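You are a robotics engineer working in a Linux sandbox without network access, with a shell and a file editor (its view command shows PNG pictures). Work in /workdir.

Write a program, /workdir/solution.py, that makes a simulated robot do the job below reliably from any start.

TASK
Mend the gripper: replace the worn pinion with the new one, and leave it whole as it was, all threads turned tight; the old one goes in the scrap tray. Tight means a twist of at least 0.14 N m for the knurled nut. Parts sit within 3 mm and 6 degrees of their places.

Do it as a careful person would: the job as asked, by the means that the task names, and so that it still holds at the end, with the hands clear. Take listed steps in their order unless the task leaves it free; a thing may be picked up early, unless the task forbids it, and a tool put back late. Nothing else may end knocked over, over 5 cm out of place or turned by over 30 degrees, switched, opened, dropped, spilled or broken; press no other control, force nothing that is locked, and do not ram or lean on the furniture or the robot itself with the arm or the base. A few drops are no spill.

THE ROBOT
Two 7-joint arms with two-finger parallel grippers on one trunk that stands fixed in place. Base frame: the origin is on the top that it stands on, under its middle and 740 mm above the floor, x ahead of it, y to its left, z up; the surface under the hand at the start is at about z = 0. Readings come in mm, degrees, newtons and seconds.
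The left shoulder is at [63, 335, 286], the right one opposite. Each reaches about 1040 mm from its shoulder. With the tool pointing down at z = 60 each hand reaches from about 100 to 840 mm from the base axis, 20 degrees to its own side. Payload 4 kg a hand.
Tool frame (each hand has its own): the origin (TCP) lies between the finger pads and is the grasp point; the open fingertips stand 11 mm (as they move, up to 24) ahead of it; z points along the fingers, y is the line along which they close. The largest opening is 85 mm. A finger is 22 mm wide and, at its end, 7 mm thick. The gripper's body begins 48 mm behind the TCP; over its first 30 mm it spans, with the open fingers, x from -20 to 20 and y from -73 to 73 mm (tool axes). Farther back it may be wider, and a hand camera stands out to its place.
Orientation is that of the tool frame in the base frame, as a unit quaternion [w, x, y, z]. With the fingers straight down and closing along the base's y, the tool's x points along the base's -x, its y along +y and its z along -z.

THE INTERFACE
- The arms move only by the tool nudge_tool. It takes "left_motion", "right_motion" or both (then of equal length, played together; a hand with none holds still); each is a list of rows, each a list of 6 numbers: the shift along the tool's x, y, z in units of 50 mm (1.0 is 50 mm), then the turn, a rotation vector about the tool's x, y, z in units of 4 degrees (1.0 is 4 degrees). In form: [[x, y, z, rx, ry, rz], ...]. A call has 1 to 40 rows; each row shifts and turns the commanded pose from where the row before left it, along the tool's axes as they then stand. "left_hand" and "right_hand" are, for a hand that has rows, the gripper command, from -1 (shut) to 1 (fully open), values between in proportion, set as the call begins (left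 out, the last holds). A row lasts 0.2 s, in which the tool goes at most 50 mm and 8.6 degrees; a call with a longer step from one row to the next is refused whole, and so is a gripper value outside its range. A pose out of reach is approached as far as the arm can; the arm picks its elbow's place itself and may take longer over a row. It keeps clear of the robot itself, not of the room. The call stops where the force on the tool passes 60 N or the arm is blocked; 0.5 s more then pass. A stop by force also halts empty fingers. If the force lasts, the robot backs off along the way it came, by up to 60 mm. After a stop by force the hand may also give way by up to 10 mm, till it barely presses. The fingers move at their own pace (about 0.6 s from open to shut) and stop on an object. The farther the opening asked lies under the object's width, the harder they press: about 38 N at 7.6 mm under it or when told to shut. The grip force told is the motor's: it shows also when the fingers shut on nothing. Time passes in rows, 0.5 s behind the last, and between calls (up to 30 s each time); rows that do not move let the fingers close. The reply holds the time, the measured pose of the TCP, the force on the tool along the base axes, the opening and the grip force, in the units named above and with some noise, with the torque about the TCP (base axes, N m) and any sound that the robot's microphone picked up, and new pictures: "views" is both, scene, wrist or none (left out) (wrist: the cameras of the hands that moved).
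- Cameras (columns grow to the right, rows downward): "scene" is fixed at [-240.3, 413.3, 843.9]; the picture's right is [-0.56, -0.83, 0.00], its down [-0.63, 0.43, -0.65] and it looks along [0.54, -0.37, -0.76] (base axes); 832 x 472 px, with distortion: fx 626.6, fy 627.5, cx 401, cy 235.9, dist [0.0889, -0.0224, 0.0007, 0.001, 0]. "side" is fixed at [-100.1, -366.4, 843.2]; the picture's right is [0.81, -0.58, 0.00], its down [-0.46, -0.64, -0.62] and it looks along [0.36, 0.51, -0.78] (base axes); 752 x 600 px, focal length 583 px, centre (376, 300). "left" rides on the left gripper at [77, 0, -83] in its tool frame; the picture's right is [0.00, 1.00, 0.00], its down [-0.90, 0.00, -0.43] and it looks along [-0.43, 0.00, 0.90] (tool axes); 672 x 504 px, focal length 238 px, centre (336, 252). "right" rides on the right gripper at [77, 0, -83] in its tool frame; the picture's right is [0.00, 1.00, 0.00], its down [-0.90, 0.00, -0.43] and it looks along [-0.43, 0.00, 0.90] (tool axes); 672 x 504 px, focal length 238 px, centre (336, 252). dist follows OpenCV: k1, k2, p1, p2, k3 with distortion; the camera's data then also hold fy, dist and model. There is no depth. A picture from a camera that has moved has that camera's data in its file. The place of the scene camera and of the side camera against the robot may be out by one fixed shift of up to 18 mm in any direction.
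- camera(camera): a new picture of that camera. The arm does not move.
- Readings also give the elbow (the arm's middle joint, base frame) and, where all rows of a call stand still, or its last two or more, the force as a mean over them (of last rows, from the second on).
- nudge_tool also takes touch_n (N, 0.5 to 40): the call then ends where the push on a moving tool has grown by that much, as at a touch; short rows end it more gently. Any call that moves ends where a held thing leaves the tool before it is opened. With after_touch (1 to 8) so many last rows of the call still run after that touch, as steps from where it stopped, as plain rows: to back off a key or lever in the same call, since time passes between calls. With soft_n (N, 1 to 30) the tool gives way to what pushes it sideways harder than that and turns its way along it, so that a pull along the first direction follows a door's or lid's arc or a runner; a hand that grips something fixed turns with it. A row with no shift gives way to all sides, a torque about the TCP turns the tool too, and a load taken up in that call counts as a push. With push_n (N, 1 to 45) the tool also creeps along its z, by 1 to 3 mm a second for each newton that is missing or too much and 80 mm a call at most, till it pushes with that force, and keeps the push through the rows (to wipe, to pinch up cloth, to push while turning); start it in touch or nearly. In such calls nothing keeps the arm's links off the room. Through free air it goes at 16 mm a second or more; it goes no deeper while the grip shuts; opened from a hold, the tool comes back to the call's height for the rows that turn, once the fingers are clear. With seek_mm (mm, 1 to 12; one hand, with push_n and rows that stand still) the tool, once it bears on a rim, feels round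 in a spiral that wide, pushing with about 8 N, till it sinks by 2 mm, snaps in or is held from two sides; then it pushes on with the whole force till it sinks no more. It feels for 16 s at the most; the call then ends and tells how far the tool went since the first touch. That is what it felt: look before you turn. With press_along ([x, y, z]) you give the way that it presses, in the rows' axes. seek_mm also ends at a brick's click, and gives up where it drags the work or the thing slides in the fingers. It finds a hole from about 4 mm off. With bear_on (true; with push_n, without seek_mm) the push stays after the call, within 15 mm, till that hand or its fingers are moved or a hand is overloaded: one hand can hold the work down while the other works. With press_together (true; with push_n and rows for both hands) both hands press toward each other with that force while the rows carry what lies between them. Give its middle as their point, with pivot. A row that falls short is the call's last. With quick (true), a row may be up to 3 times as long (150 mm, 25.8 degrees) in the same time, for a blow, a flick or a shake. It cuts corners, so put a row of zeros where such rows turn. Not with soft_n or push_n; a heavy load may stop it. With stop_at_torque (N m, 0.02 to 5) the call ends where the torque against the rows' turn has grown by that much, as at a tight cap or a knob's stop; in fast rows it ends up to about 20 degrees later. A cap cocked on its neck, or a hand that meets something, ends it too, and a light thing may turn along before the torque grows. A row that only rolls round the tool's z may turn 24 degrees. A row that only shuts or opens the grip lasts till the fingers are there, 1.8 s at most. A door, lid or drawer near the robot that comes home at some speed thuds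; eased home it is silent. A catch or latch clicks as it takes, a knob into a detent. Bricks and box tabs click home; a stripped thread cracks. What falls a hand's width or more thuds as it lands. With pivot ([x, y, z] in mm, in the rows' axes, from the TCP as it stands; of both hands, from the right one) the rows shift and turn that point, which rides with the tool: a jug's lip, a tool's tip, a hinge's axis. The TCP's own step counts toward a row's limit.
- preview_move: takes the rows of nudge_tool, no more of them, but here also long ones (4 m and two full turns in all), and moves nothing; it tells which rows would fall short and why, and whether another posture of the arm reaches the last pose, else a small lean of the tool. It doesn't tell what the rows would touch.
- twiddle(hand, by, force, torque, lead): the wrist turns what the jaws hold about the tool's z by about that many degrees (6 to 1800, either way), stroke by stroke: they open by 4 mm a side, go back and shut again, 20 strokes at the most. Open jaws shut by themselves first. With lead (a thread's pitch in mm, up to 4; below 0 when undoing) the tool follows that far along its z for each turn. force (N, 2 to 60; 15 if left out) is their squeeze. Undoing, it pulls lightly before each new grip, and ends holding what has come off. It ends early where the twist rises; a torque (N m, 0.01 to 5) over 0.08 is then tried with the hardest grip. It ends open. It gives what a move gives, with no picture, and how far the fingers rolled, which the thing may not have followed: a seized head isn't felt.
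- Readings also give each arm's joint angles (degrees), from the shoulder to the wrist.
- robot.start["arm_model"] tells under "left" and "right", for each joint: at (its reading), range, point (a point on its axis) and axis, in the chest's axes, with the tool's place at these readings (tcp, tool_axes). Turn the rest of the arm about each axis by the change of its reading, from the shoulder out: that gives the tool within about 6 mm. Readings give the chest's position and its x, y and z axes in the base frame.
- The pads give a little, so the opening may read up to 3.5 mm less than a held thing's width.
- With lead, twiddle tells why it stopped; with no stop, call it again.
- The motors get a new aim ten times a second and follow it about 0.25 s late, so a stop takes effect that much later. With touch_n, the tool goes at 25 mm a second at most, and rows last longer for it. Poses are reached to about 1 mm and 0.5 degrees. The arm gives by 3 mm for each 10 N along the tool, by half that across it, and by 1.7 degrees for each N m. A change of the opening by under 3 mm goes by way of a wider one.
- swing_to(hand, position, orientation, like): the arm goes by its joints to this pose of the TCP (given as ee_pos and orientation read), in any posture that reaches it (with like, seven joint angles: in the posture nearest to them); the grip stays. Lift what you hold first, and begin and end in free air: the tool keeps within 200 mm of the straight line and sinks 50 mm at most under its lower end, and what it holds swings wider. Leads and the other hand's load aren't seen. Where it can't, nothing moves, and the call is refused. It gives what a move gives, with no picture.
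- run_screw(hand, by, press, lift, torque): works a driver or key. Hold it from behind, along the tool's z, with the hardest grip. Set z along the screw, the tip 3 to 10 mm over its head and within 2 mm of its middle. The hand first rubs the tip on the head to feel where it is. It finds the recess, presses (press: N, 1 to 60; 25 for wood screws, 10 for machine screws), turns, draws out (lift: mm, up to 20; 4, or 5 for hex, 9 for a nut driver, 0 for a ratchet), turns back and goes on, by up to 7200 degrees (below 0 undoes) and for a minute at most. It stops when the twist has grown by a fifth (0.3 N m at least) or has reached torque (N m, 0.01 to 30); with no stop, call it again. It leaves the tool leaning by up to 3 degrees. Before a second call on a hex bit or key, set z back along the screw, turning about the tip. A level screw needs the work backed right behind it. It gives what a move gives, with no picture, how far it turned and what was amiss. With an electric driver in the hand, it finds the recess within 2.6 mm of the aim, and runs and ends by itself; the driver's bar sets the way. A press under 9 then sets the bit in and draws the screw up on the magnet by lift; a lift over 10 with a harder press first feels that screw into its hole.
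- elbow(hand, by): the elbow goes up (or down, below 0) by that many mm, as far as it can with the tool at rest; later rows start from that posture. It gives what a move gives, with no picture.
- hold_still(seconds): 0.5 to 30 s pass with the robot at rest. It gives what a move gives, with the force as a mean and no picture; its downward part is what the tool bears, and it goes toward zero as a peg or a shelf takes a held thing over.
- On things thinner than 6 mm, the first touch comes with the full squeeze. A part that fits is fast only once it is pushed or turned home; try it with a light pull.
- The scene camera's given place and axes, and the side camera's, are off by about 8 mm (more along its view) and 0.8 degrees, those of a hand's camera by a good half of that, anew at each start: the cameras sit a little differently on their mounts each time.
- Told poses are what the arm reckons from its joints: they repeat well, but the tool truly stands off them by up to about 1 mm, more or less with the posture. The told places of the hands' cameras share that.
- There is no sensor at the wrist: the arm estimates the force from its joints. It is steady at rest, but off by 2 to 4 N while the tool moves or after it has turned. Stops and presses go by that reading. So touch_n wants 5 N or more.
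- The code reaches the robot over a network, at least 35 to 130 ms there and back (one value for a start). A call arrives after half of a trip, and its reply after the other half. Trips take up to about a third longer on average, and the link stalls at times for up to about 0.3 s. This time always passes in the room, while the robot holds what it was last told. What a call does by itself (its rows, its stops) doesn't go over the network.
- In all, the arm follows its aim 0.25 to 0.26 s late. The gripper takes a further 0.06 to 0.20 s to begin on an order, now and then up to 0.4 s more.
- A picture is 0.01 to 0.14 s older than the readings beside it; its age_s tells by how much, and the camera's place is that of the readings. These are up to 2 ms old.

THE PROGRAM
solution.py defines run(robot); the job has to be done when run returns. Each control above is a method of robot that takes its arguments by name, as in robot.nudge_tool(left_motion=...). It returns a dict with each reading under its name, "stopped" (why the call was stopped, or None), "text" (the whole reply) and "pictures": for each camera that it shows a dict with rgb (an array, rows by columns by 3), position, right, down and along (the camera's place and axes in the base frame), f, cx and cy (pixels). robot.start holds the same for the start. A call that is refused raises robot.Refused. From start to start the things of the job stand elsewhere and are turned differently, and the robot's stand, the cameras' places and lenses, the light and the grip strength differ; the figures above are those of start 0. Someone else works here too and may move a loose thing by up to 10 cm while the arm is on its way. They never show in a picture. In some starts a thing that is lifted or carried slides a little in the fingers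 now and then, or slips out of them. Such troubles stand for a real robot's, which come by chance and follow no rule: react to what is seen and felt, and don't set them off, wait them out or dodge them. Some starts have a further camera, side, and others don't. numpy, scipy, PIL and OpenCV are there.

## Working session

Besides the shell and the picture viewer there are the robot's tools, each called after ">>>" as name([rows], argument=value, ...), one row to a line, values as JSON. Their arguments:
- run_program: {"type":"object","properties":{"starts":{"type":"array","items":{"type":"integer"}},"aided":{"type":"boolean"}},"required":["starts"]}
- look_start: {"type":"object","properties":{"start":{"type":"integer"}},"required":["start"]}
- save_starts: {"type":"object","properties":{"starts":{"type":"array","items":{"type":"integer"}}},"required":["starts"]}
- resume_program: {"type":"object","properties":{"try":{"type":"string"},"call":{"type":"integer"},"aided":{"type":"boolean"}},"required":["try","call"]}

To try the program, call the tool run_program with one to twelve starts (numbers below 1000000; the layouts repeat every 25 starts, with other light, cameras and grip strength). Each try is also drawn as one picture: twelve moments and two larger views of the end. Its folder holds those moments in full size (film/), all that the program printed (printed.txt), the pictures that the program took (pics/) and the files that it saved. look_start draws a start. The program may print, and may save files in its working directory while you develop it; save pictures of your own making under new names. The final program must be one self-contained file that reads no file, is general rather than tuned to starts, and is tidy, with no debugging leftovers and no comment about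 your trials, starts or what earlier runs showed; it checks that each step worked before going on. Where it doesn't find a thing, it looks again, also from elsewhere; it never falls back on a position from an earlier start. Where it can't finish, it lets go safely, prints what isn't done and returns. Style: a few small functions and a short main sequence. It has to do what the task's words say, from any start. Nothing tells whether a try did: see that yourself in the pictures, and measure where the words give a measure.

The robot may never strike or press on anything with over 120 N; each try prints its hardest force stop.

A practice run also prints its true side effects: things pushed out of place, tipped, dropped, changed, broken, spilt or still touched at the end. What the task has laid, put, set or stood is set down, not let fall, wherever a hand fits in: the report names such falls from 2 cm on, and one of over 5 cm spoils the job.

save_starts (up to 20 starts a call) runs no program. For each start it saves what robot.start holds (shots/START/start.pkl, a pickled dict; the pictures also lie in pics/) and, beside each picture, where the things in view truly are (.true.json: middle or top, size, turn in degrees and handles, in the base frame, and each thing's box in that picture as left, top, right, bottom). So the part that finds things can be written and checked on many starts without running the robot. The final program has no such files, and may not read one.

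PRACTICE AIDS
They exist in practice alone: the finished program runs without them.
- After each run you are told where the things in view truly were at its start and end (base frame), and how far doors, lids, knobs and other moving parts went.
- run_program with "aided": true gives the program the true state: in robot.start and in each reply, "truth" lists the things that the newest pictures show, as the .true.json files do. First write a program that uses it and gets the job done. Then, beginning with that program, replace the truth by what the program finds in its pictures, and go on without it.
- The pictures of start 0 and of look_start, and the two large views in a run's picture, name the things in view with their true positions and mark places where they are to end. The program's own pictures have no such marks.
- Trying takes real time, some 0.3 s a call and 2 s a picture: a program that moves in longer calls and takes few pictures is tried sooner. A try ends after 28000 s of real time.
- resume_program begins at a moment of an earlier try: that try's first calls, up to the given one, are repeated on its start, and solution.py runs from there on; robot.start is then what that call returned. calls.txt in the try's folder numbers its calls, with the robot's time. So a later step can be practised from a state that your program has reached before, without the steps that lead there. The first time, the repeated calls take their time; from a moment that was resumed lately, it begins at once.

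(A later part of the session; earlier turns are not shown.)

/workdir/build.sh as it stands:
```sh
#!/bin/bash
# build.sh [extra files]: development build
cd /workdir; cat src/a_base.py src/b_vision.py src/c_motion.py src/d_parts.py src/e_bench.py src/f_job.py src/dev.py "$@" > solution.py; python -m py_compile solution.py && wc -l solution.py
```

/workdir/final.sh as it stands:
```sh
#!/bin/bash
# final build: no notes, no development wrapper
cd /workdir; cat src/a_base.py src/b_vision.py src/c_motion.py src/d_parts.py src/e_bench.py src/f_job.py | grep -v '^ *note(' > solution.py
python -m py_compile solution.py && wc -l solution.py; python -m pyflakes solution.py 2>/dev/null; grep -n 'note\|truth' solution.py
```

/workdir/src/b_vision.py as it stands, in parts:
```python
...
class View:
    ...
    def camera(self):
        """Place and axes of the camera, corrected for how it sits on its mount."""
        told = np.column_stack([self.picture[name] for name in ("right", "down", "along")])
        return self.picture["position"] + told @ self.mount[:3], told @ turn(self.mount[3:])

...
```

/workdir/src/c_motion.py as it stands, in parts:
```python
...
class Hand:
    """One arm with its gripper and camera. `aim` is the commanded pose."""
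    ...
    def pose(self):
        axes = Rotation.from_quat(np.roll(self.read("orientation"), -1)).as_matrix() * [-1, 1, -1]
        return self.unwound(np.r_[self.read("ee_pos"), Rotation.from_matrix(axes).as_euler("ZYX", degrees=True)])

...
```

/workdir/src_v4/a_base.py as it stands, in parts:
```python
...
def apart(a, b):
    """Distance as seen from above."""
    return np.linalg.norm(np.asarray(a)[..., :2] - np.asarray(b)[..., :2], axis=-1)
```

>>> run_program(starts=[419,420,421,422,423,425,426,427,428,430,432,433])

```text
start 419: the program ran to its end; ended at 799 s after 452 calls; force stops 0; side effects: none; picture: runs/043_start419/film.png
truly, at the start (base frame, mm): gripper housing middle [135.0, 70.0, 34.0], turned -96.0 degrees; finger rack middle [127.0, 61.0, 52.0], turned -96.0 degrees; finger rack middle [142.0, 80.0, 52.0], turned 84.0 degrees; pinion middle [252.0, 95.0, 11.0], turned 50.0 degrees; bearing bridge middle [135.0, 70.0, 61.0], turned -96.0 degrees; knurled nut middle [98.0, 74.0, 73.0], turned -96.0 degrees; knurled nut middle [172.0, 67.0, 73.0], turned -96.0 degrees; worn pinion middle [135.0, 70.0, 37.0], turned -96.0 degrees; scrap tray top [200.0, -170.0, 4.0], turned 90.0 degrees; leaflet middle [444.0, 155.0, 133.0], turned -80.0 degrees; scrap tray middle [200.0, -170.0, 8.0], turned -90.0 degrees; spares dish middle [200.0, 320.0, 8.0], turned -90.0 degrees
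truly, at the end (base frame, mm): gripper housing middle [135.0, 70.0, 34.0], turned -96.0 degrees; finger rack middle [127.0, 61.0, 52.0], turned -96.0 degrees; finger rack middle [143.0, 79.0, 52.0], turned 84.0 degrees; pinion middle [135.0, 70.0, 37.0], turned 24.0 degrees; bearing bridge middle [135.0, 70.0, 61.0], turned -96.0 degrees; knurled nut middle [98.0, 73.0, 73.0], turned -157.0 degrees; knurled nut middle [172.0, 66.0, 73.0], turned 171.0 degrees; worn pinion middle [214.0, -158.0, 15.0], turned -101.0 degrees; scrap tray top [200.0, -170.0, 4.0], turned 90.0 degrees; spares dish middle [200.0, 320.0, 8.0], turned -90.0 degrees; leaflet middle [444.0, 155.0, 133.0], turned -80.0 degrees

start 420: the program ran to its end; ended at 883 s after 483 calls; force stops 0; side effects: none; picture: runs/043_start420/film.png
truly, at the start (base frame, mm): gripper housing middle [210.0, 37.0, 34.0], turned -104.0 degrees; finger rack middle [201.0, 29.0, 52.0], turned -104.0 degrees; finger rack middle [218.0, 45.0, 52.0], turned 76.0 degrees; pinion middle [73.0, 236.0, 11.0], turned 144.0 degrees; bearing bridge middle [210.0, 37.0, 61.0], turned -104.0 degrees; knurled nut middle [174.0, 46.0, 73.0], turned -104.0 degrees; knurled nut middle [246.0, 28.0, 73.0], turned -104.0 degrees; worn pinion middle [210.0, 37.0, 37.0], turned -104.0 degrees; scrap tray top [200.0, -170.0, 4.0], turned 90.0 degrees; leaflet middle [447.0, 83.0, 133.0], turned -97.0 degrees; scrap tray middle [200.0, -170.0, 8.0], turned -90.0 degrees; spares dish middle [200.0, 320.0, 8.0], turned -90.0 degrees
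truly, at the end (base frame, mm): gripper housing middle [210.0, 37.0, 34.0], turned -104.0 degrees; finger rack middle [201.0, 28.0, 52.0], turned -104.0 degrees; finger rack middle [218.0, 45.0, 52.0], turned 77.0 degrees; pinion middle [210.0, 37.0, 37.0], turned -164.0 degrees; bearing bridge middle [210.0, 37.0, 61.0], turned -104.0 degrees; knurled nut middle [174.0, 45.0, 73.0], turned 158.0 degrees; knurled nut middle [246.0, 28.0, 73.0], turned 155.0 degrees; worn pinion middle [214.0, -159.0, 15.0], turned -99.0 degrees; scrap tray top [200.0, -170.0, 4.0], turned 90.0 degrees; spares dish middle [200.0, 320.0, 8.0], turned -90.0 degrees

start 421: the program ran to its end; ended at 845 s after 445 calls; force stops 0; side effects: none; picture: runs/043_start421/film.png
truly, at the start (base frame, mm): gripper housing middle [174.0, 123.0, 34.0], turned -73.0 degrees; finger rack middle [170.0, 112.0, 52.0], turned -73.0 degrees; finger rack middle [177.0, 135.0, 52.0], turned 107.0 degrees; pinion middle [290.0, 203.0, 11.0], turned -98.0 degrees; bearing bridge middle [174.0, 123.0, 61.0], turned -73.0 degrees; knurled nut middle [138.0, 112.0, 73.0], turned -73.0 degrees; knurled nut middle [209.0, 134.0, 73.0], turned -73.0 degrees; worn pinion middle [174.0, 123.0, 37.0], turned -73.0 degrees; scrap tray top [200.0, -170.0, 4.0], turned 90.0 degrees; leaflet middle [475.0, 48.0, 133.0], turned -82.0 degrees; spares dish middle [200.0, 320.0, 8.0], turned -90.0 degrees; scrap tray middle [200.0, -170.0, 8.0], turned -90.0 degrees
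truly, at the end (base frame, mm): gripper housing middle [174.0, 123.0, 34.0], turned -73.0 degrees; finger rack middle [171.0, 112.0, 52.0], turned -73.0 degrees; finger rack middle [177.0, 135.0, 52.0], turned 108.0 degrees; pinion middle [174.0, 123.0, 37.0], turned -73.0 degrees; bearing bridge middle [175.0, 123.0, 61.0], turned -73.0 degrees; knurled nut middle [139.0, 112.0, 73.0], turned -173.0 degrees; knurled nut middle [209.0, 134.0, 73.0], turned -171.0 degrees; worn pinion middle [214.0, -156.0, 15.0], turned -98.0 degrees; scrap tray top [200.0, -170.0, 4.0], turned 90.0 degrees; spares dish middle [200.0, 320.0, 8.0], turned -90.0 degrees

start 422: the program ran to its end; ended at 877 s after 466 calls; force stops 0; side effects: none; picture: runs/043_start422/film.png
truly, at the start (base frame, mm): gripper housing middle [156.0, 58.0, 34.0], turned -71.0 degrees; finger rack middle [153.0, 47.0, 52.0], turned -71.0 degrees; finger rack middle [159.0, 70.0, 52.0], turned 109.0 degrees; pinion middle [189.0, 204.0, 11.0], turned -140.0 degrees; bearing bridge middle [156.0, 58.0, 61.0], turned -71.0 degrees; knurled nut middle [121.0, 46.0, 73.0], turned -71.0 degrees; knurled nut middle [191.0, 70.0, 73.0], turned -71.0 degrees; worn pinion middle [156.0, 58.0, 37.0], turned -71.0 degrees; scrap tray top [200.0, -170.0, 4.0], turned 90.0 degrees; leaflet middle [413.0, 200.0, 133.0], turned -85.0 degrees; spares dish middle [200.0, 320.0, 8.0], turned -90.0 degrees; scrap tray middle [200.0, -170.0, 8.0], turned -90.0 degrees
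truly, at the end (base frame, mm): gripper housing middle [156.0, 58.0, 34.0], turned -71.0 degrees; finger rack middle [153.0, 46.0, 52.0], turned -71.0 degrees; finger rack middle [159.0, 69.0, 52.0], turned 109.0 degrees; pinion middle [155.0, 58.0, 37.0], turned -130.0 degrees; bearing bridge middle [156.0, 58.0, 61.0], turned -71.0 degrees; knurled nut middle [121.0, 46.0, 73.0], turned -172.0 degrees; knurled nut middle [191.0, 70.0, 73.0], turned -170.0 degrees; worn pinion middle [214.0, -156.0, 15.0], turned -105.0 degrees; scrap tray top [200.0, -170.0, 4.0], turned 90.0 degrees; leaflet middle [413.0, 200.0, 133.0], turned -85.0 degrees; spares dish middle [200.0, 320.0, 8.0], turned -90.0 degrees

start 423: the program ran to its end; ended at 1055 s after 543 calls; force stops 0; side effects: none; picture: runs/043_start423/film.png
truly, at the start (base frame, mm): gripper housing middle [177.0, 88.0, 34.0], turned -60.0 degrees; finger rack middle [177.0, 76.0, 52.0], turned -60.0 degrees; finger rack middle [178.0, 100.0, 52.0], turned 120.0 degrees; pinion middle [21.0, 152.0, 11.0], turned -53.0 degrees; bearing bridge middle [177.0, 88.0, 61.0], turned -60.0 degrees; knurled nut middle [145.0, 70.0, 73.0], turned -60.0 degrees; knurled nut middle [210.0, 106.0, 73.0], turned -60.0 degrees; worn pinion middle [177.0, 88.0, 37.0], turned -60.0 degrees; scrap tray top [200.0, -170.0, 4.0], turned 90.0 degrees; leaflet middle [437.0, -3.0, 133.0], turned -83.0 degrees; scrap tray middle [200.0, -170.0, 8.0], turned -90.0 degrees; spares dish middle [200.0, 320.0, 8.0], turned -90.0 degrees
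truly, at the end (base frame, mm): gripper housing middle [178.0, 88.0, 34.0], turned -60.0 degrees; finger rack middle [177.0, 76.0, 52.0], turned -60.0 degrees; finger rack middle [179.0, 100.0, 52.0], turned 120.0 degrees; pinion middle [178.0, 88.0, 37.0], turned -60.0 degrees; bearing bridge middle [177.0, 88.0, 61.0], turned -60.0 degrees; knurled nut middle [146.0, 69.0, 73.0], turned -88.0 degrees; knurled nut middle [210.0, 106.0, 73.0], turned -156.0 degrees; worn pinion middle [215.0, -159.0, 15.0], turned -99.0 degrees; scrap tray top [200.0, -170.0, 4.0], turned 90.0 degrees; spares dish middle [200.0, 320.0, 8.0], turned -90.0 degrees
The first nut: the fingers did not close on it.

start 425: the program ran to its end; ended at 897 s after 472 calls; force stops 0; side effects: none; picture: runs/043_start425/film.png
truly, at the start (base frame, mm): gripper housing middle [216.0, 82.0, 34.0], turned -49.0 degrees; finger rack middle [217.0, 70.0, 52.0], turned -49.0 degrees; finger rack middle [214.0, 94.0, 52.0], turned 131.0 degrees; pinion middle [31.0, 81.0, 11.0], turned 100.0 degrees; bearing bridge middle [216.0, 82.0, 61.0], turned -49.0 degrees; knurled nut middle [188.0, 58.0, 73.0], turned -49.0 degrees; knurled nut middle [244.0, 107.0, 73.0], turned -49.0 degrees; worn pinion middle [216.0, 82.0, 37.0], turned -49.0 degrees; scrap tray top [200.0, -170.0, 4.0], turned 90.0 degrees; leaflet middle [466.0, 98.0, 133.0], turned -80.0 degrees; spares dish middle [200.0, 320.0, 8.0], turned -90.0 degrees; scrap tray middle [200.0, -170.0, 8.0], turned -90.0 degrees
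truly, at the end (base frame, mm): gripper housing middle [216.0, 82.0, 34.0], turned -49.0 degrees; finger rack middle [217.0, 70.0, 52.0], turned -49.0 degrees; finger rack middle [214.0, 94.0, 52.0], turned 131.0 degrees; pinion middle [216.0, 82.0, 37.0], turned 102.0 degrees; bearing bridge middle [215.0, 82.0, 61.0], turned -48.0 degrees; knurled nut middle [188.0, 58.0, 73.0], turned -153.0 degrees; knurled nut middle [243.0, 107.0, 73.0], turned -158.0 degrees; worn pinion middle [214.0, -157.0, 15.0], turned -101.0 degrees; scrap tray top [200.0, -170.0, 4.0], turned 90.0 degrees; spares dish middle [200.0, 320.0, 8.0], turned -90.0 degrees

start 426: the program ran to its end; ended at 834 s after 448 calls; force stops 0; side effects: none; picture: runs/043_start426/film.png
truly, at the start (base frame, mm): gripper housing middle [162.0, 69.0, 34.0], turned -97.0 degrees; finger rack middle [154.0, 60.0, 52.0], turned -97.0 degrees; finger rack middle [170.0, 78.0, 52.0], turned 83.0 degrees; pinion middle [284.0, 13.0, 11.0], turned 133.0 degrees; bearing bridge middle [162.0, 69.0, 61.0], turned -97.0 degrees; knurled nut middle [125.0, 73.0, 73.0], turned -97.0 degrees; knurled nut middle [199.0, 64.0, 73.0], turned -97.0 degrees; worn pinion middle [162.0, 69.0, 37.0], turned -97.0 degrees; scrap tray top [200.0, -170.0, 4.0], turned 90.0 degrees; leaflet middle [430.0, 1.0, 133.0], turned -89.0 degrees; scrap tray middle [200.0, -170.0, 8.0], turned -90.0 degrees; spares dish middle [200.0, 320.0, 8.0], turned -90.0 degrees
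truly, at the end (base frame, mm): gripper housing middle [162.0, 69.0, 34.0], turned -97.0 degrees; finger rack middle [154.0, 59.0, 52.0], turned -97.0 degrees; finger rack middle [170.0, 78.0, 52.0], turned 83.0 degrees; pinion middle [162.0, 69.0, 37.0], turned 113.0 degrees; bearing bridge middle [163.0, 69.0, 61.0], turned -97.0 degrees; knurled nut middle [125.0, 73.0, 73.0], turned 159.0 degrees; knurled nut middle [199.0, 64.0, 73.0], turned 166.0 degrees; worn pinion middle [213.0, -157.0, 15.0], turned -98.0 degrees; scrap tray top [200.0, -170.0, 4.0], turned 90.0 degrees; spares dish middle [200.0, 320.0, 8.0], turned -90.0 degrees

start 427: the program ran to its end; ended at 906 s after 478 calls; force stops 0; side effects: none; picture: runs/043_start427/film.png
truly, at the start (base frame, mm): gripper housing middle [245.0, 79.0, 34.0], turned -98.0 degrees; finger rack middle [237.0, 70.0, 52.0], turned -98.0 degrees; finger rack middle [253.0, 88.0, 52.0], turned 82.0 degrees; pinion middle [103.0, 35.0, 11.0], turned 48.0 degrees; bearing bridge middle [245.0, 79.0, 61.0], turned -98.0 degrees; knurled nut middle [208.0, 84.0, 73.0], turned -98.0 degrees; knurled nut middle [281.0, 73.0, 73.0], turned -98.0 degrees; worn pinion middle [245.0, 79.0, 37.0], turned -98.0 degrees; scrap tray top [200.0, -170.0, 4.0], turned 90.0 degrees; leaflet middle [459.0, 138.0, 133.0], turned -89.0 degrees; spares dish middle [200.0, 320.0, 8.0], turned -90.0 degrees; scrap tray middle [200.0, -170.0, 8.0], turned -90.0 degrees
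truly, at the end (base frame, mm): gripper housing middle [245.0, 78.0, 34.0], turned -99.0 degrees; finger rack middle [237.0, 69.0, 52.0], turned -99.0 degrees; finger rack middle [253.0, 87.0, 52.0], turned 82.0 degrees; pinion middle [245.0, 79.0, 37.0], turned 21.0 degrees; bearing bridge middle [246.0, 78.0, 61.0], turned -99.0 degrees; knurled nut middle [208.0, 84.0, 73.0], turned 118.0 degrees; knurled nut middle [282.0, 73.0, 73.0], turned 163.0 degrees; worn pinion middle [215.0, -156.0, 15.0], turned -98.0 degrees; scrap tray top [200.0, -170.0, 4.0], turned 90.0 degrees; spares dish middle [200.0, 320.0, 8.0], turned -90.0 degrees; leaflet middle [459.0, 138.0, 133.0], turned -89.0 degrees

start 428: the program ran to its end; ended at 856 s after 466 calls; force stops 0; side effects: none; picture: runs/043_start428/film.png
truly, at the start (base frame, mm): gripper housing middle [170.0, 81.0, 34.0], turned -67.0 degrees; finger rack middle [168.0, 69.0, 52.0], turned -67.0 degrees; finger rack middle [172.0, 93.0, 52.0], turned 114.0 degrees; pinion middle [211.0, 454.0, 11.0], turned -27.0 degrees; bearing bridge middle [170.0, 81.0, 61.0], turned -67.0 degrees; knurled nut middle [136.0, 66.0, 73.0], turned -67.0 degrees; knurled nut middle [204.0, 96.0, 73.0], turned -67.0 degrees; worn pinion middle [170.0, 81.0, 37.0], turned -67.0 degrees; scrap tray top [200.0, -170.0, 4.0], turned 90.0 degrees; leaflet middle [431.0, 104.0, 133.0], turned -84.0 degrees; spares dish middle [200.0, 320.0, 8.0], turned -90.0 degrees; scrap tray middle [200.0, -170.0, 8.0], turned -90.0 degrees
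truly, at the end (base frame, mm): gripper housing middle [171.0, 81.0, 34.0], turned -67.0 degrees; finger rack middle [169.0, 69.0, 52.0], turned -67.0 degrees; finger rack middle [173.0, 93.0, 52.0], turned 113.0 degrees; pinion middle [171.0, 81.0, 37.0], turned 24.0 degrees; bearing bridge middle [171.0, 81.0, 61.0], turned -67.0 degrees; knurled nut middle [137.0, 66.0, 73.0], turned -161.0 degrees; knurled nut middle [205.0, 96.0, 73.0], turned -163.0 degrees; worn pinion middle [214.0, -158.0, 15.0], turned -99.0 degrees; scrap tray top [200.0, -170.0, 4.0], turned 90.0 degrees; spares dish middle [200.0, 320.0, 8.0], turned -90.0 degrees

start 430: the program ran to its end; ended at 826 s after 449 calls; force stops 0; side effects: none; picture: runs/043_start430/film.png
truly, at the start (base frame, mm): gripper housing middle [156.0, 67.0, 34.0], turned -101.0 degrees; finger rack middle [148.0, 59.0, 52.0], turned -101.0 degrees; finger rack middle [164.0, 76.0, 52.0], turned 79.0 degrees; pinion middle [201.0, 208.0, 11.0], turned 6.0 degrees; bearing bridge middle [156.0, 67.0, 61.0], turned -101.0 degrees; knurled nut middle [120.0, 74.0, 73.0], turned -101.0 degrees; knurled nut middle [192.0, 60.0, 73.0], turned -101.0 degrees; worn pinion middle [156.0, 67.0, 37.0], turned -101.0 degrees; scrap tray top [200.0, -170.0, 4.0], turned 90.0 degrees; leaflet middle [435.0, 100.0, 133.0], turned -90.0 degrees; spares dish middle [200.0, 320.0, 8.0], turned -90.0 degrees; scrap tray middle [200.0, -170.0, 8.0], turned -90.0 degrees
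truly, at the end (base frame, mm): gripper housing middle [156.0, 67.0, 34.0], turned -102.0 degrees; finger rack middle [148.0, 59.0, 52.0], turned -102.0 degrees; finger rack middle [165.0, 75.0, 52.0], turned 78.0 degrees; pinion middle [157.0, 67.0, 37.0], turned -42.0 degrees; bearing bridge middle [157.0, 67.0, 61.0], turned -102.0 degrees; knurled nut middle [120.0, 74.0, 73.0], turned -163.0 degrees; knurled nut middle [193.0, 60.0, 73.0], turned 151.0 degrees; worn pinion middle [215.0, -156.0, 15.0], turned -100.0 degrees; scrap tray top [200.0, -170.0, 4.0], turned 90.0 degrees; spares dish middle [200.0, 320.0, 8.0], turned -90.0 degrees

start 432: the program ran to its end; ended at 895 s after 462 calls; force stops 0; side effects: none; picture: runs/043_start432/film.png
truly, at the start (base frame, mm): gripper housing middle [162.0, -32.0, 34.0], turned -66.0 degrees; finger rack middle [160.0, -43.0, 52.0], turned -66.0 degrees; finger rack middle [163.0, -20.0, 52.0], turned 114.0 degrees; pinion middle [284.0, 146.0, 11.0], turned -23.0 degrees; bearing bridge middle [162.0, -32.0, 61.0], turned -66.0 degrees; knurled nut middle [128.0, -47.0, 73.0], turned -66.0 degrees; knurled nut middle [195.0, -16.0, 73.0], turned -66.0 degrees; worn pinion middle [162.0, -32.0, 37.0], turned -66.0 degrees; scrap tray top [200.0, -270.0, 4.0], turned 90.0 degrees; leaflet middle [460.0, -59.0, 133.0], turned -80.0 degrees
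truly, at the end (base frame, mm): gripper housing middle [162.0, -33.0, 34.0], turned -66.0 degrees; finger rack middle [160.0, -45.0, 52.0], turned -65.0 degrees; finger rack middle [164.0, -21.0, 52.0], turned 114.0 degrees; pinion middle [162.0, -33.0, 37.0], turned -35.0 degrees; bearing bridge middle [163.0, -33.0, 61.0], turned -65.0 degrees; knurled nut middle [129.0, -48.0, 73.0], turned -171.0 degrees; knurled nut middle [196.0, -18.0, 73.0], turned -159.0 degrees; worn pinion middle [219.0, -267.0, 15.0], turned -128.0 degrees; scrap tray top [200.0, -270.0, 4.0], turned 90.0 degrees; scrap tray middle [200.0, -270.0, 8.0], turned -90.0 degrees; spares dish middle [200.0, 220.0, 8.0], turned -90.0 degrees

start 433: the program ran to its end; ended at 885 s after 458 calls; force stops 0; side effects: none; picture: runs/043_start433/film.png
truly, at the start (base frame, mm): gripper housing middle [192.0, 58.0, 34.0], turned -117.0 degrees; finger rack middle [182.0, 52.0, 52.0], turned -117.0 degrees; finger rack middle [202.0, 63.0, 52.0], turned 63.0 degrees; pinion middle [26.0, 106.0, 11.0], turned 90.0 degrees; bearing bridge middle [192.0, 58.0, 61.0], turned -117.0 degrees; knurled nut middle [159.0, 74.0, 73.0], turned -117.0 degrees; knurled nut middle [225.0, 41.0, 73.0], turned -117.0 degrees; worn pinion middle [192.0, 58.0, 37.0], turned -117.0 degrees; scrap tray top [200.0, -170.0, 4.0], turned 90.0 degrees; leaflet middle [457.0, -12.0, 133.0], turned -100.0 degrees; spares dish middle [200.0, 320.0, 8.0], turned -90.0 degrees; scrap tray middle [200.0, -170.0, 8.0], turned -90.0 degrees
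truly, at the end (base frame, mm): gripper housing middle [192.0, 57.0, 34.0], turned -117.0 degrees; finger rack middle [182.0, 51.0, 52.0], turned -117.0 degrees; finger rack middle [203.0, 63.0, 52.0], turned 63.0 degrees; pinion middle [192.0, 57.0, 37.0], turned 93.0 degrees; bearing bridge middle [192.0, 58.0, 61.0], turned -117.0 degrees; knurled nut middle [159.0, 74.0, 73.0], turned 148.0 degrees; knurled nut middle [225.0, 40.0, 73.0], turned 143.0 degrees; worn pinion middle [213.0, -158.0, 15.0], turned -172.0 degrees; scrap tray top [200.0, -170.0, 4.0], turned 90.0 degrees; spares dish middle [200.0, 320.0, 8.0], turned -90.0 degrees
```

```bash
cd /workdir; cat x_torque.py; grep -l -r 'def experiment' runs/*/solution.py | xargs grep -l 'torque=t\|for torque\|for tq' | head; grep -n twiddle runs/043_start423/calls.txt runs/043_start42[0-2]/calls.txt -B1 | cut -c1-70; grep -h 'twidd' runs/030_start13[4-7]/trace.txt | sed 's/ J\[[^]]*\]//' | cut -c1-330
```

```text
def experiment(robot):
    bench=Bench(robot)
    for h in ('left','right'): bench.hands[h].swing_home()
    hand=bench.hand
    p=pose_at((200,0,330),hand.easy_yaw((200,0,0))); hand.move([p]); hand.look()
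    nuts=[t for t in robot.truth if t['name']=='knurled nut']
    for i,t in enumerate(nuts):
        c=np.array(t['centre']); top=c+15*UP
        pose=grasp_pose(NUT,top,hand.easy_yaw(top))
        hand.move([raised(pose,40)],32); hand.look()
        def yaw(): return round(wrap(min([u for u in robot.truth if u['name']=='knurled nut'],key=lambda u:apart(u['centre'],c))['yaw']-t['yaw']))
        out=[]
        for torque in ((0.1,0.14,0.22) if i==0 else (0.22,0.3,0.4)):
            hand.move([hand.unwound(pose)-[0,0,0,60,0,0]],32,step=10)
            hand.set_gap(0); hand.move([hand.aim+[0,0,0,120,0,0]]); y0=yaw()
            hand.set_gap(30); hand.move([hand.unwound(pose)])
            hand.reply=robot.twiddle(hand='right',by=900,lead=1.0,torque=torque); hand.aim=hand.pose()
            out.append((torque,y0,yaw(),(hand.reply['stopped'] or '')[-40:],'crack' in hand.reply['text']))
        hand.move([hand.unwound(pose)+[0,0,0,45,0,0]],32); hand.set_gap(0); f=hand.read('finger_force'); hand.move([hand.aim-[0,0,0,90,0,0]])
        print(out,'slip at',yaw(),'grip',f,'crack' in hand.reply['text'])
        hand.set_gap(32); hand.move([raised(hand.aim,40)])
runs/016_start33/solution.py
runs/016_start4/solution.py
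runs/016_start61/solution.py
runs/016_start87/solution.py
runs/043_start423/calls.txt-474-474 869.5 s nudge_tool
runs/043_start423/calls.txt:475:475 898.2 s twiddle
--
runs/043_start423/calls.txt-536-536 1013.7 s nudge_tool
runs/043_start423/calls.txt:537:537 1043.3 s twiddle
--
runs/043_start420/calls.txt-414-414 689.0 s nudge_tool
runs/043_start420/calls.txt:415:415 718.7 s twiddle
--
runs/043_start420/calls.txt-476-476 843.0 s nudge_tool
runs/043_start420/calls.txt:477:477 873.0 s twiddle
--
runs/043_start421/calls.txt-376-376 642.5 s nudge_tool
runs/043_start421/calls.txt:377:377 672.8 s twiddle
--
runs/043_start421/calls.txt-438-438 802.3 s nudge_tool
runs/043_start421/calls.txt:439:439 833.3 s twiddle
--
runs/043_start422/calls.txt-397-397 695.4 s nudge_tool
runs/043_start422/calls.txt:398:398 724.3 s twiddle
--
runs/043_start422/calls.txt-459-459 840.9 s nudge_tool
runs/043_start422/calls.txt:460:460 869.5 s twiddle
526 twidd r0 {'by': 900,'lead': 1.0,'torque': 0.27} t989.9 [129.6,52.8,96.4] [154.1,0.5,0.1] F[-1.3,-0.6,-0.4] Mz-0.09 g31.7/0.0 STOP the twist at the wrist rose to the torque asked for !fingers rolled: 316.0  !strokes: 4
671 twidd r0 {'by': 900,'lead': 1.0,'torque': 0.27} t1374.0 [202.7,39.1,96.1] [167.4,0.3,0.2] F[-0.3,0.9,-0.7] Mz0.05 g32.0/0.1 STOP the twist at the wrist rose to the torque asked for !fingers rolled: 315.0  !strokes: 4
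397 twidd r0 {'by': 900,'lead': 1.0,'torque': 0.27} t737.4 [175.9,84.8,96.7] [160.3,0.1,0.1] F[0.2,-0.9,-1.6] Mz-0.16 g31.6/0.1 STOP the twist at the wrist rose to the torque asked for !fingers rolled: 332.0  !strokes: 4
456 twidd r0 {'by': 900,'lead': 1.0,'torque': 0.27} t901.2 [247.1,62.2,96.3] [130.5,0.1,-0.0] F[0.1,0.8,-1.0] Mz0.11 g31.6/0.0 STOP the twist at the wrist rose to the torque asked for !fingers rolled: 343.0  !strokes: 4
417 twidd r0 {'by': 900,'lead': 1.0,'torque': 0.27} t757.3 [160.3,-11.1,95.8] [112.3,0.3,-0.0] F[0.5,-0.9,0.9] Mz-0.16 g32.0/0.1 STOP the twist at the wrist rose to the torque asked for !fingers rolled: 351.0  !strokes: 4
478 twidd r0 {'by': 900,'lead': 1.0,'torque': 0.27} t910.4 [234.2,-15.9,96.0] [114.0,0.4,0.2] F[0.1,0.3,-1.3] Mz0.04 g32.0/0.0 STOP the twist at the wrist rose to the torque asked for !fingers rolled: 351.0  !strokes: 4
401 twidd r0 {'by': 900,'lead': 1.0,'torque': 0.27} t744.2 [134.8,1.5,97.5] [128.3,-0.2,-0.4] F[0.4,-1.2,-1.1] Mz0.04 g31.9/0.1 STOP the twist at the wrist rose to the torque asked for !fingers rolled: 352.0  !strokes: 4
462 twidd r0 {'by': 900,'lead': 1.0,'torque': 0.27} t898.1 [199.1,38.4,96.4] [150.5,0.3,0.2] F[-0.3,1.2,-1.1] Mz-0.09 g31.7/0.1 STOP the twist at the wrist rose to the torque asked for !fingers rolled: 316.0  !strokes: 4
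```

```bash
cd /workdir; for r in 33 4 61 87; do cat runs/016_start$r/printed.txt | cut -c1-400 | sed "s/'[^']*torque asked for'/T/g"; done; cat > x_tight.py <<'E'
def experiment(robot):
    """What twist does the nut that was just tightened take before it turns on?"""
    s=robot.start; print(s['text'][-200:].replace('\n',' | '))
    robot.start=dict(s); robot.start.setdefault('arm_model', {k: {'point': [[60, y * 330, -128.3], [63, y * 334.5, 0]]} for k, y in (('left', 1), ('right', -1))})
    hand=Hand(robot,'right'); c=hand.aim.copy()
    def yaw():
        robot.camera(camera='right')
        t=min([u for u in robot.truth if u['name']=='knurled nut'],key=lambda u:apart(u['centre'],c)); return t['yaw']
    print('yaw',yaw())
    for torque in (0.14,0.18,0.22,0.27,0.27):
        hand.reply=robot.twiddle(hand='right',by=900,lead=1.0,torque=torque); hand.aim=hand.pose()
        print(torque,yaw(),hand.reply['stopped'],[l for l in hand.reply['text'].split('\n') if 'rolled' in l or 'strokes' in l or 'crack' in l])
E
./build.sh x_tight.py
```

```text
[(0.1, 120, -7, T, False), (0.14, 114, -14, T, False), (0.22, 106, -22, T, False)] slip at -35 grip 39.0 False
[(0.22, 120, -18, T, False), (0.3, 104, -29, T, False), (0.4, 77, -35, T, False)] slip at -36 grip 39.1 False
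real 288 sim 200.8 calls 56
[(0.1, 120, -8, T, False), (0.14, 113, -13, T, False), (0.22, 106, -28, T, False)] slip at -35 grip 40.3 False
[(0.22, 120, -26, T, False), (0.3, 89, -32, T, False), (0.4, 87, -36, T, False)] slip at -37 grip 40.8 False
real 268 sim 198.6 calls 56
[(0.1, 120, -9, T, False), (0.14, 112, -10, T, False), (0.22, 111, -21, T, False)] slip at -37 grip 43.6 False
[(0.22, 119, -34, T, False), (0.3, 79, -31, T, False), (0.4, 79, -37, T, False)] slip at -38 grip 44.2 False
real 301 sim 214.6 calls 56
[(0.1, 120, -5, T, False), (0.14, 116, -8, T, False), (0.22, 113, -24, T, False)] slip at -35 grip 37.0 False
[(0.22, 118, -26, T, False), (0.3, 85, -28, T, False), (0.4, 84, -37, T, False)] slip at -37 grip 36.9 False
real 330 sim 223.7 calls 56
1573 solution.py
```

>>> resume_program(try="043_start423", call=475, aided=true)

```text
start 423: the program ran to its end; ended at 954 s after 11 calls; force stops 0; side effects: none; picture: runs/044_start423/film.png
truly, at the start (base frame, mm): gripper housing middle [177.0, 88.0, 34.0], turned -60.0 degrees; finger rack middle [177.0, 76.0, 52.0], turned -60.0 degrees; finger rack middle [178.0, 100.0, 52.0], turned 120.0 degrees; pinion middle [21.0, 152.0, 11.0], turned -53.0 degrees; bearing bridge middle [177.0, 88.0, 61.0], turned -60.0 degrees; knurled nut middle [145.0, 70.0, 73.0], turned -60.0 degrees; knurled nut middle [210.0, 106.0, 73.0], turned -60.0 degrees; worn pinion middle [177.0, 88.0, 37.0], turned -60.0 degrees; scrap tray top [200.0, -170.0, 4.0], turned 90.0 degrees; leaflet middle [437.0, -3.0, 133.0], turned -83.0 degrees; scrap tray middle [200.0, -170.0, 8.0], turned -90.0 degrees; spares dish middle [200.0, 320.0, 8.0], turned -90.0 degrees
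truly, at the end (base frame, mm): gripper housing middle [178.0, 88.0, 34.0], turned -60.0 degrees; finger rack middle [177.0, 76.0, 52.0], turned -60.0 degrees; finger rack middle [178.0, 99.0, 52.0], turned 120.0 degrees; pinion middle [178.0, 88.0, 37.0], turned -60.0 degrees; bearing bridge middle [177.0, 87.0, 61.0], turned -60.0 degrees; knurled nut middle [146.0, 69.0, 73.0], turned -94.0 degrees; knurled nut middle [249.0, -29.0, 15.0], turned -141.0 degrees; worn pinion middle [215.0, -159.0, 15.0], turned -99.0 degrees; scrap tray top [200.0, -170.0, 4.0], turned 90.0 degrees; scrap tray middle [200.0, -170.0, 8.0], turned -90.0 degrees; spares dish middle [200.0, 320.0, 8.0], turned -90.0 degrees; leaflet middle [437.0, -3.0, 133.0], turned -83.0 degrees
 650.9] | chest position: [0.0, -0.0, 285.8] | chest axes: [[1.0, 0.0, 0.0], [0.0, 1.0, 0.0], [0.0, 0.0, 1.0]] | fingers rolled: 316.0 | strokes: 4 | stopped: the twist at the wrist rose to the torque asked for
yaw -88.0
0.14 -89.0 the twist at the wrist rose to the torque asked for ['fingers rolled: 0.0', 'strokes: 2']
0.18 -90.0 the twist at the wrist rose to the torque asked for ['fingers rolled: 0.0', 'strokes: 2']
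0.22 -92.0 the twist at the wrist rose to the torque asked for ['fingers rolled: 2.0', 'strokes: 2']
0.27 -93.0 the twist at the wrist rose to the torque asked for ['fingers rolled: 1.0', 'strokes: 2']
0.27 -94.0 the twist at the wrist rose to the torque asked for ['fingers rolled: 1.0', 'strokes: 2']
real 106 sim 954.0 calls 11 MB 97
```

```bash
cd /workdir; ./final.sh; cmp solution.py solution_039.py && echo same
```

```text
1464 solution.py
same
```

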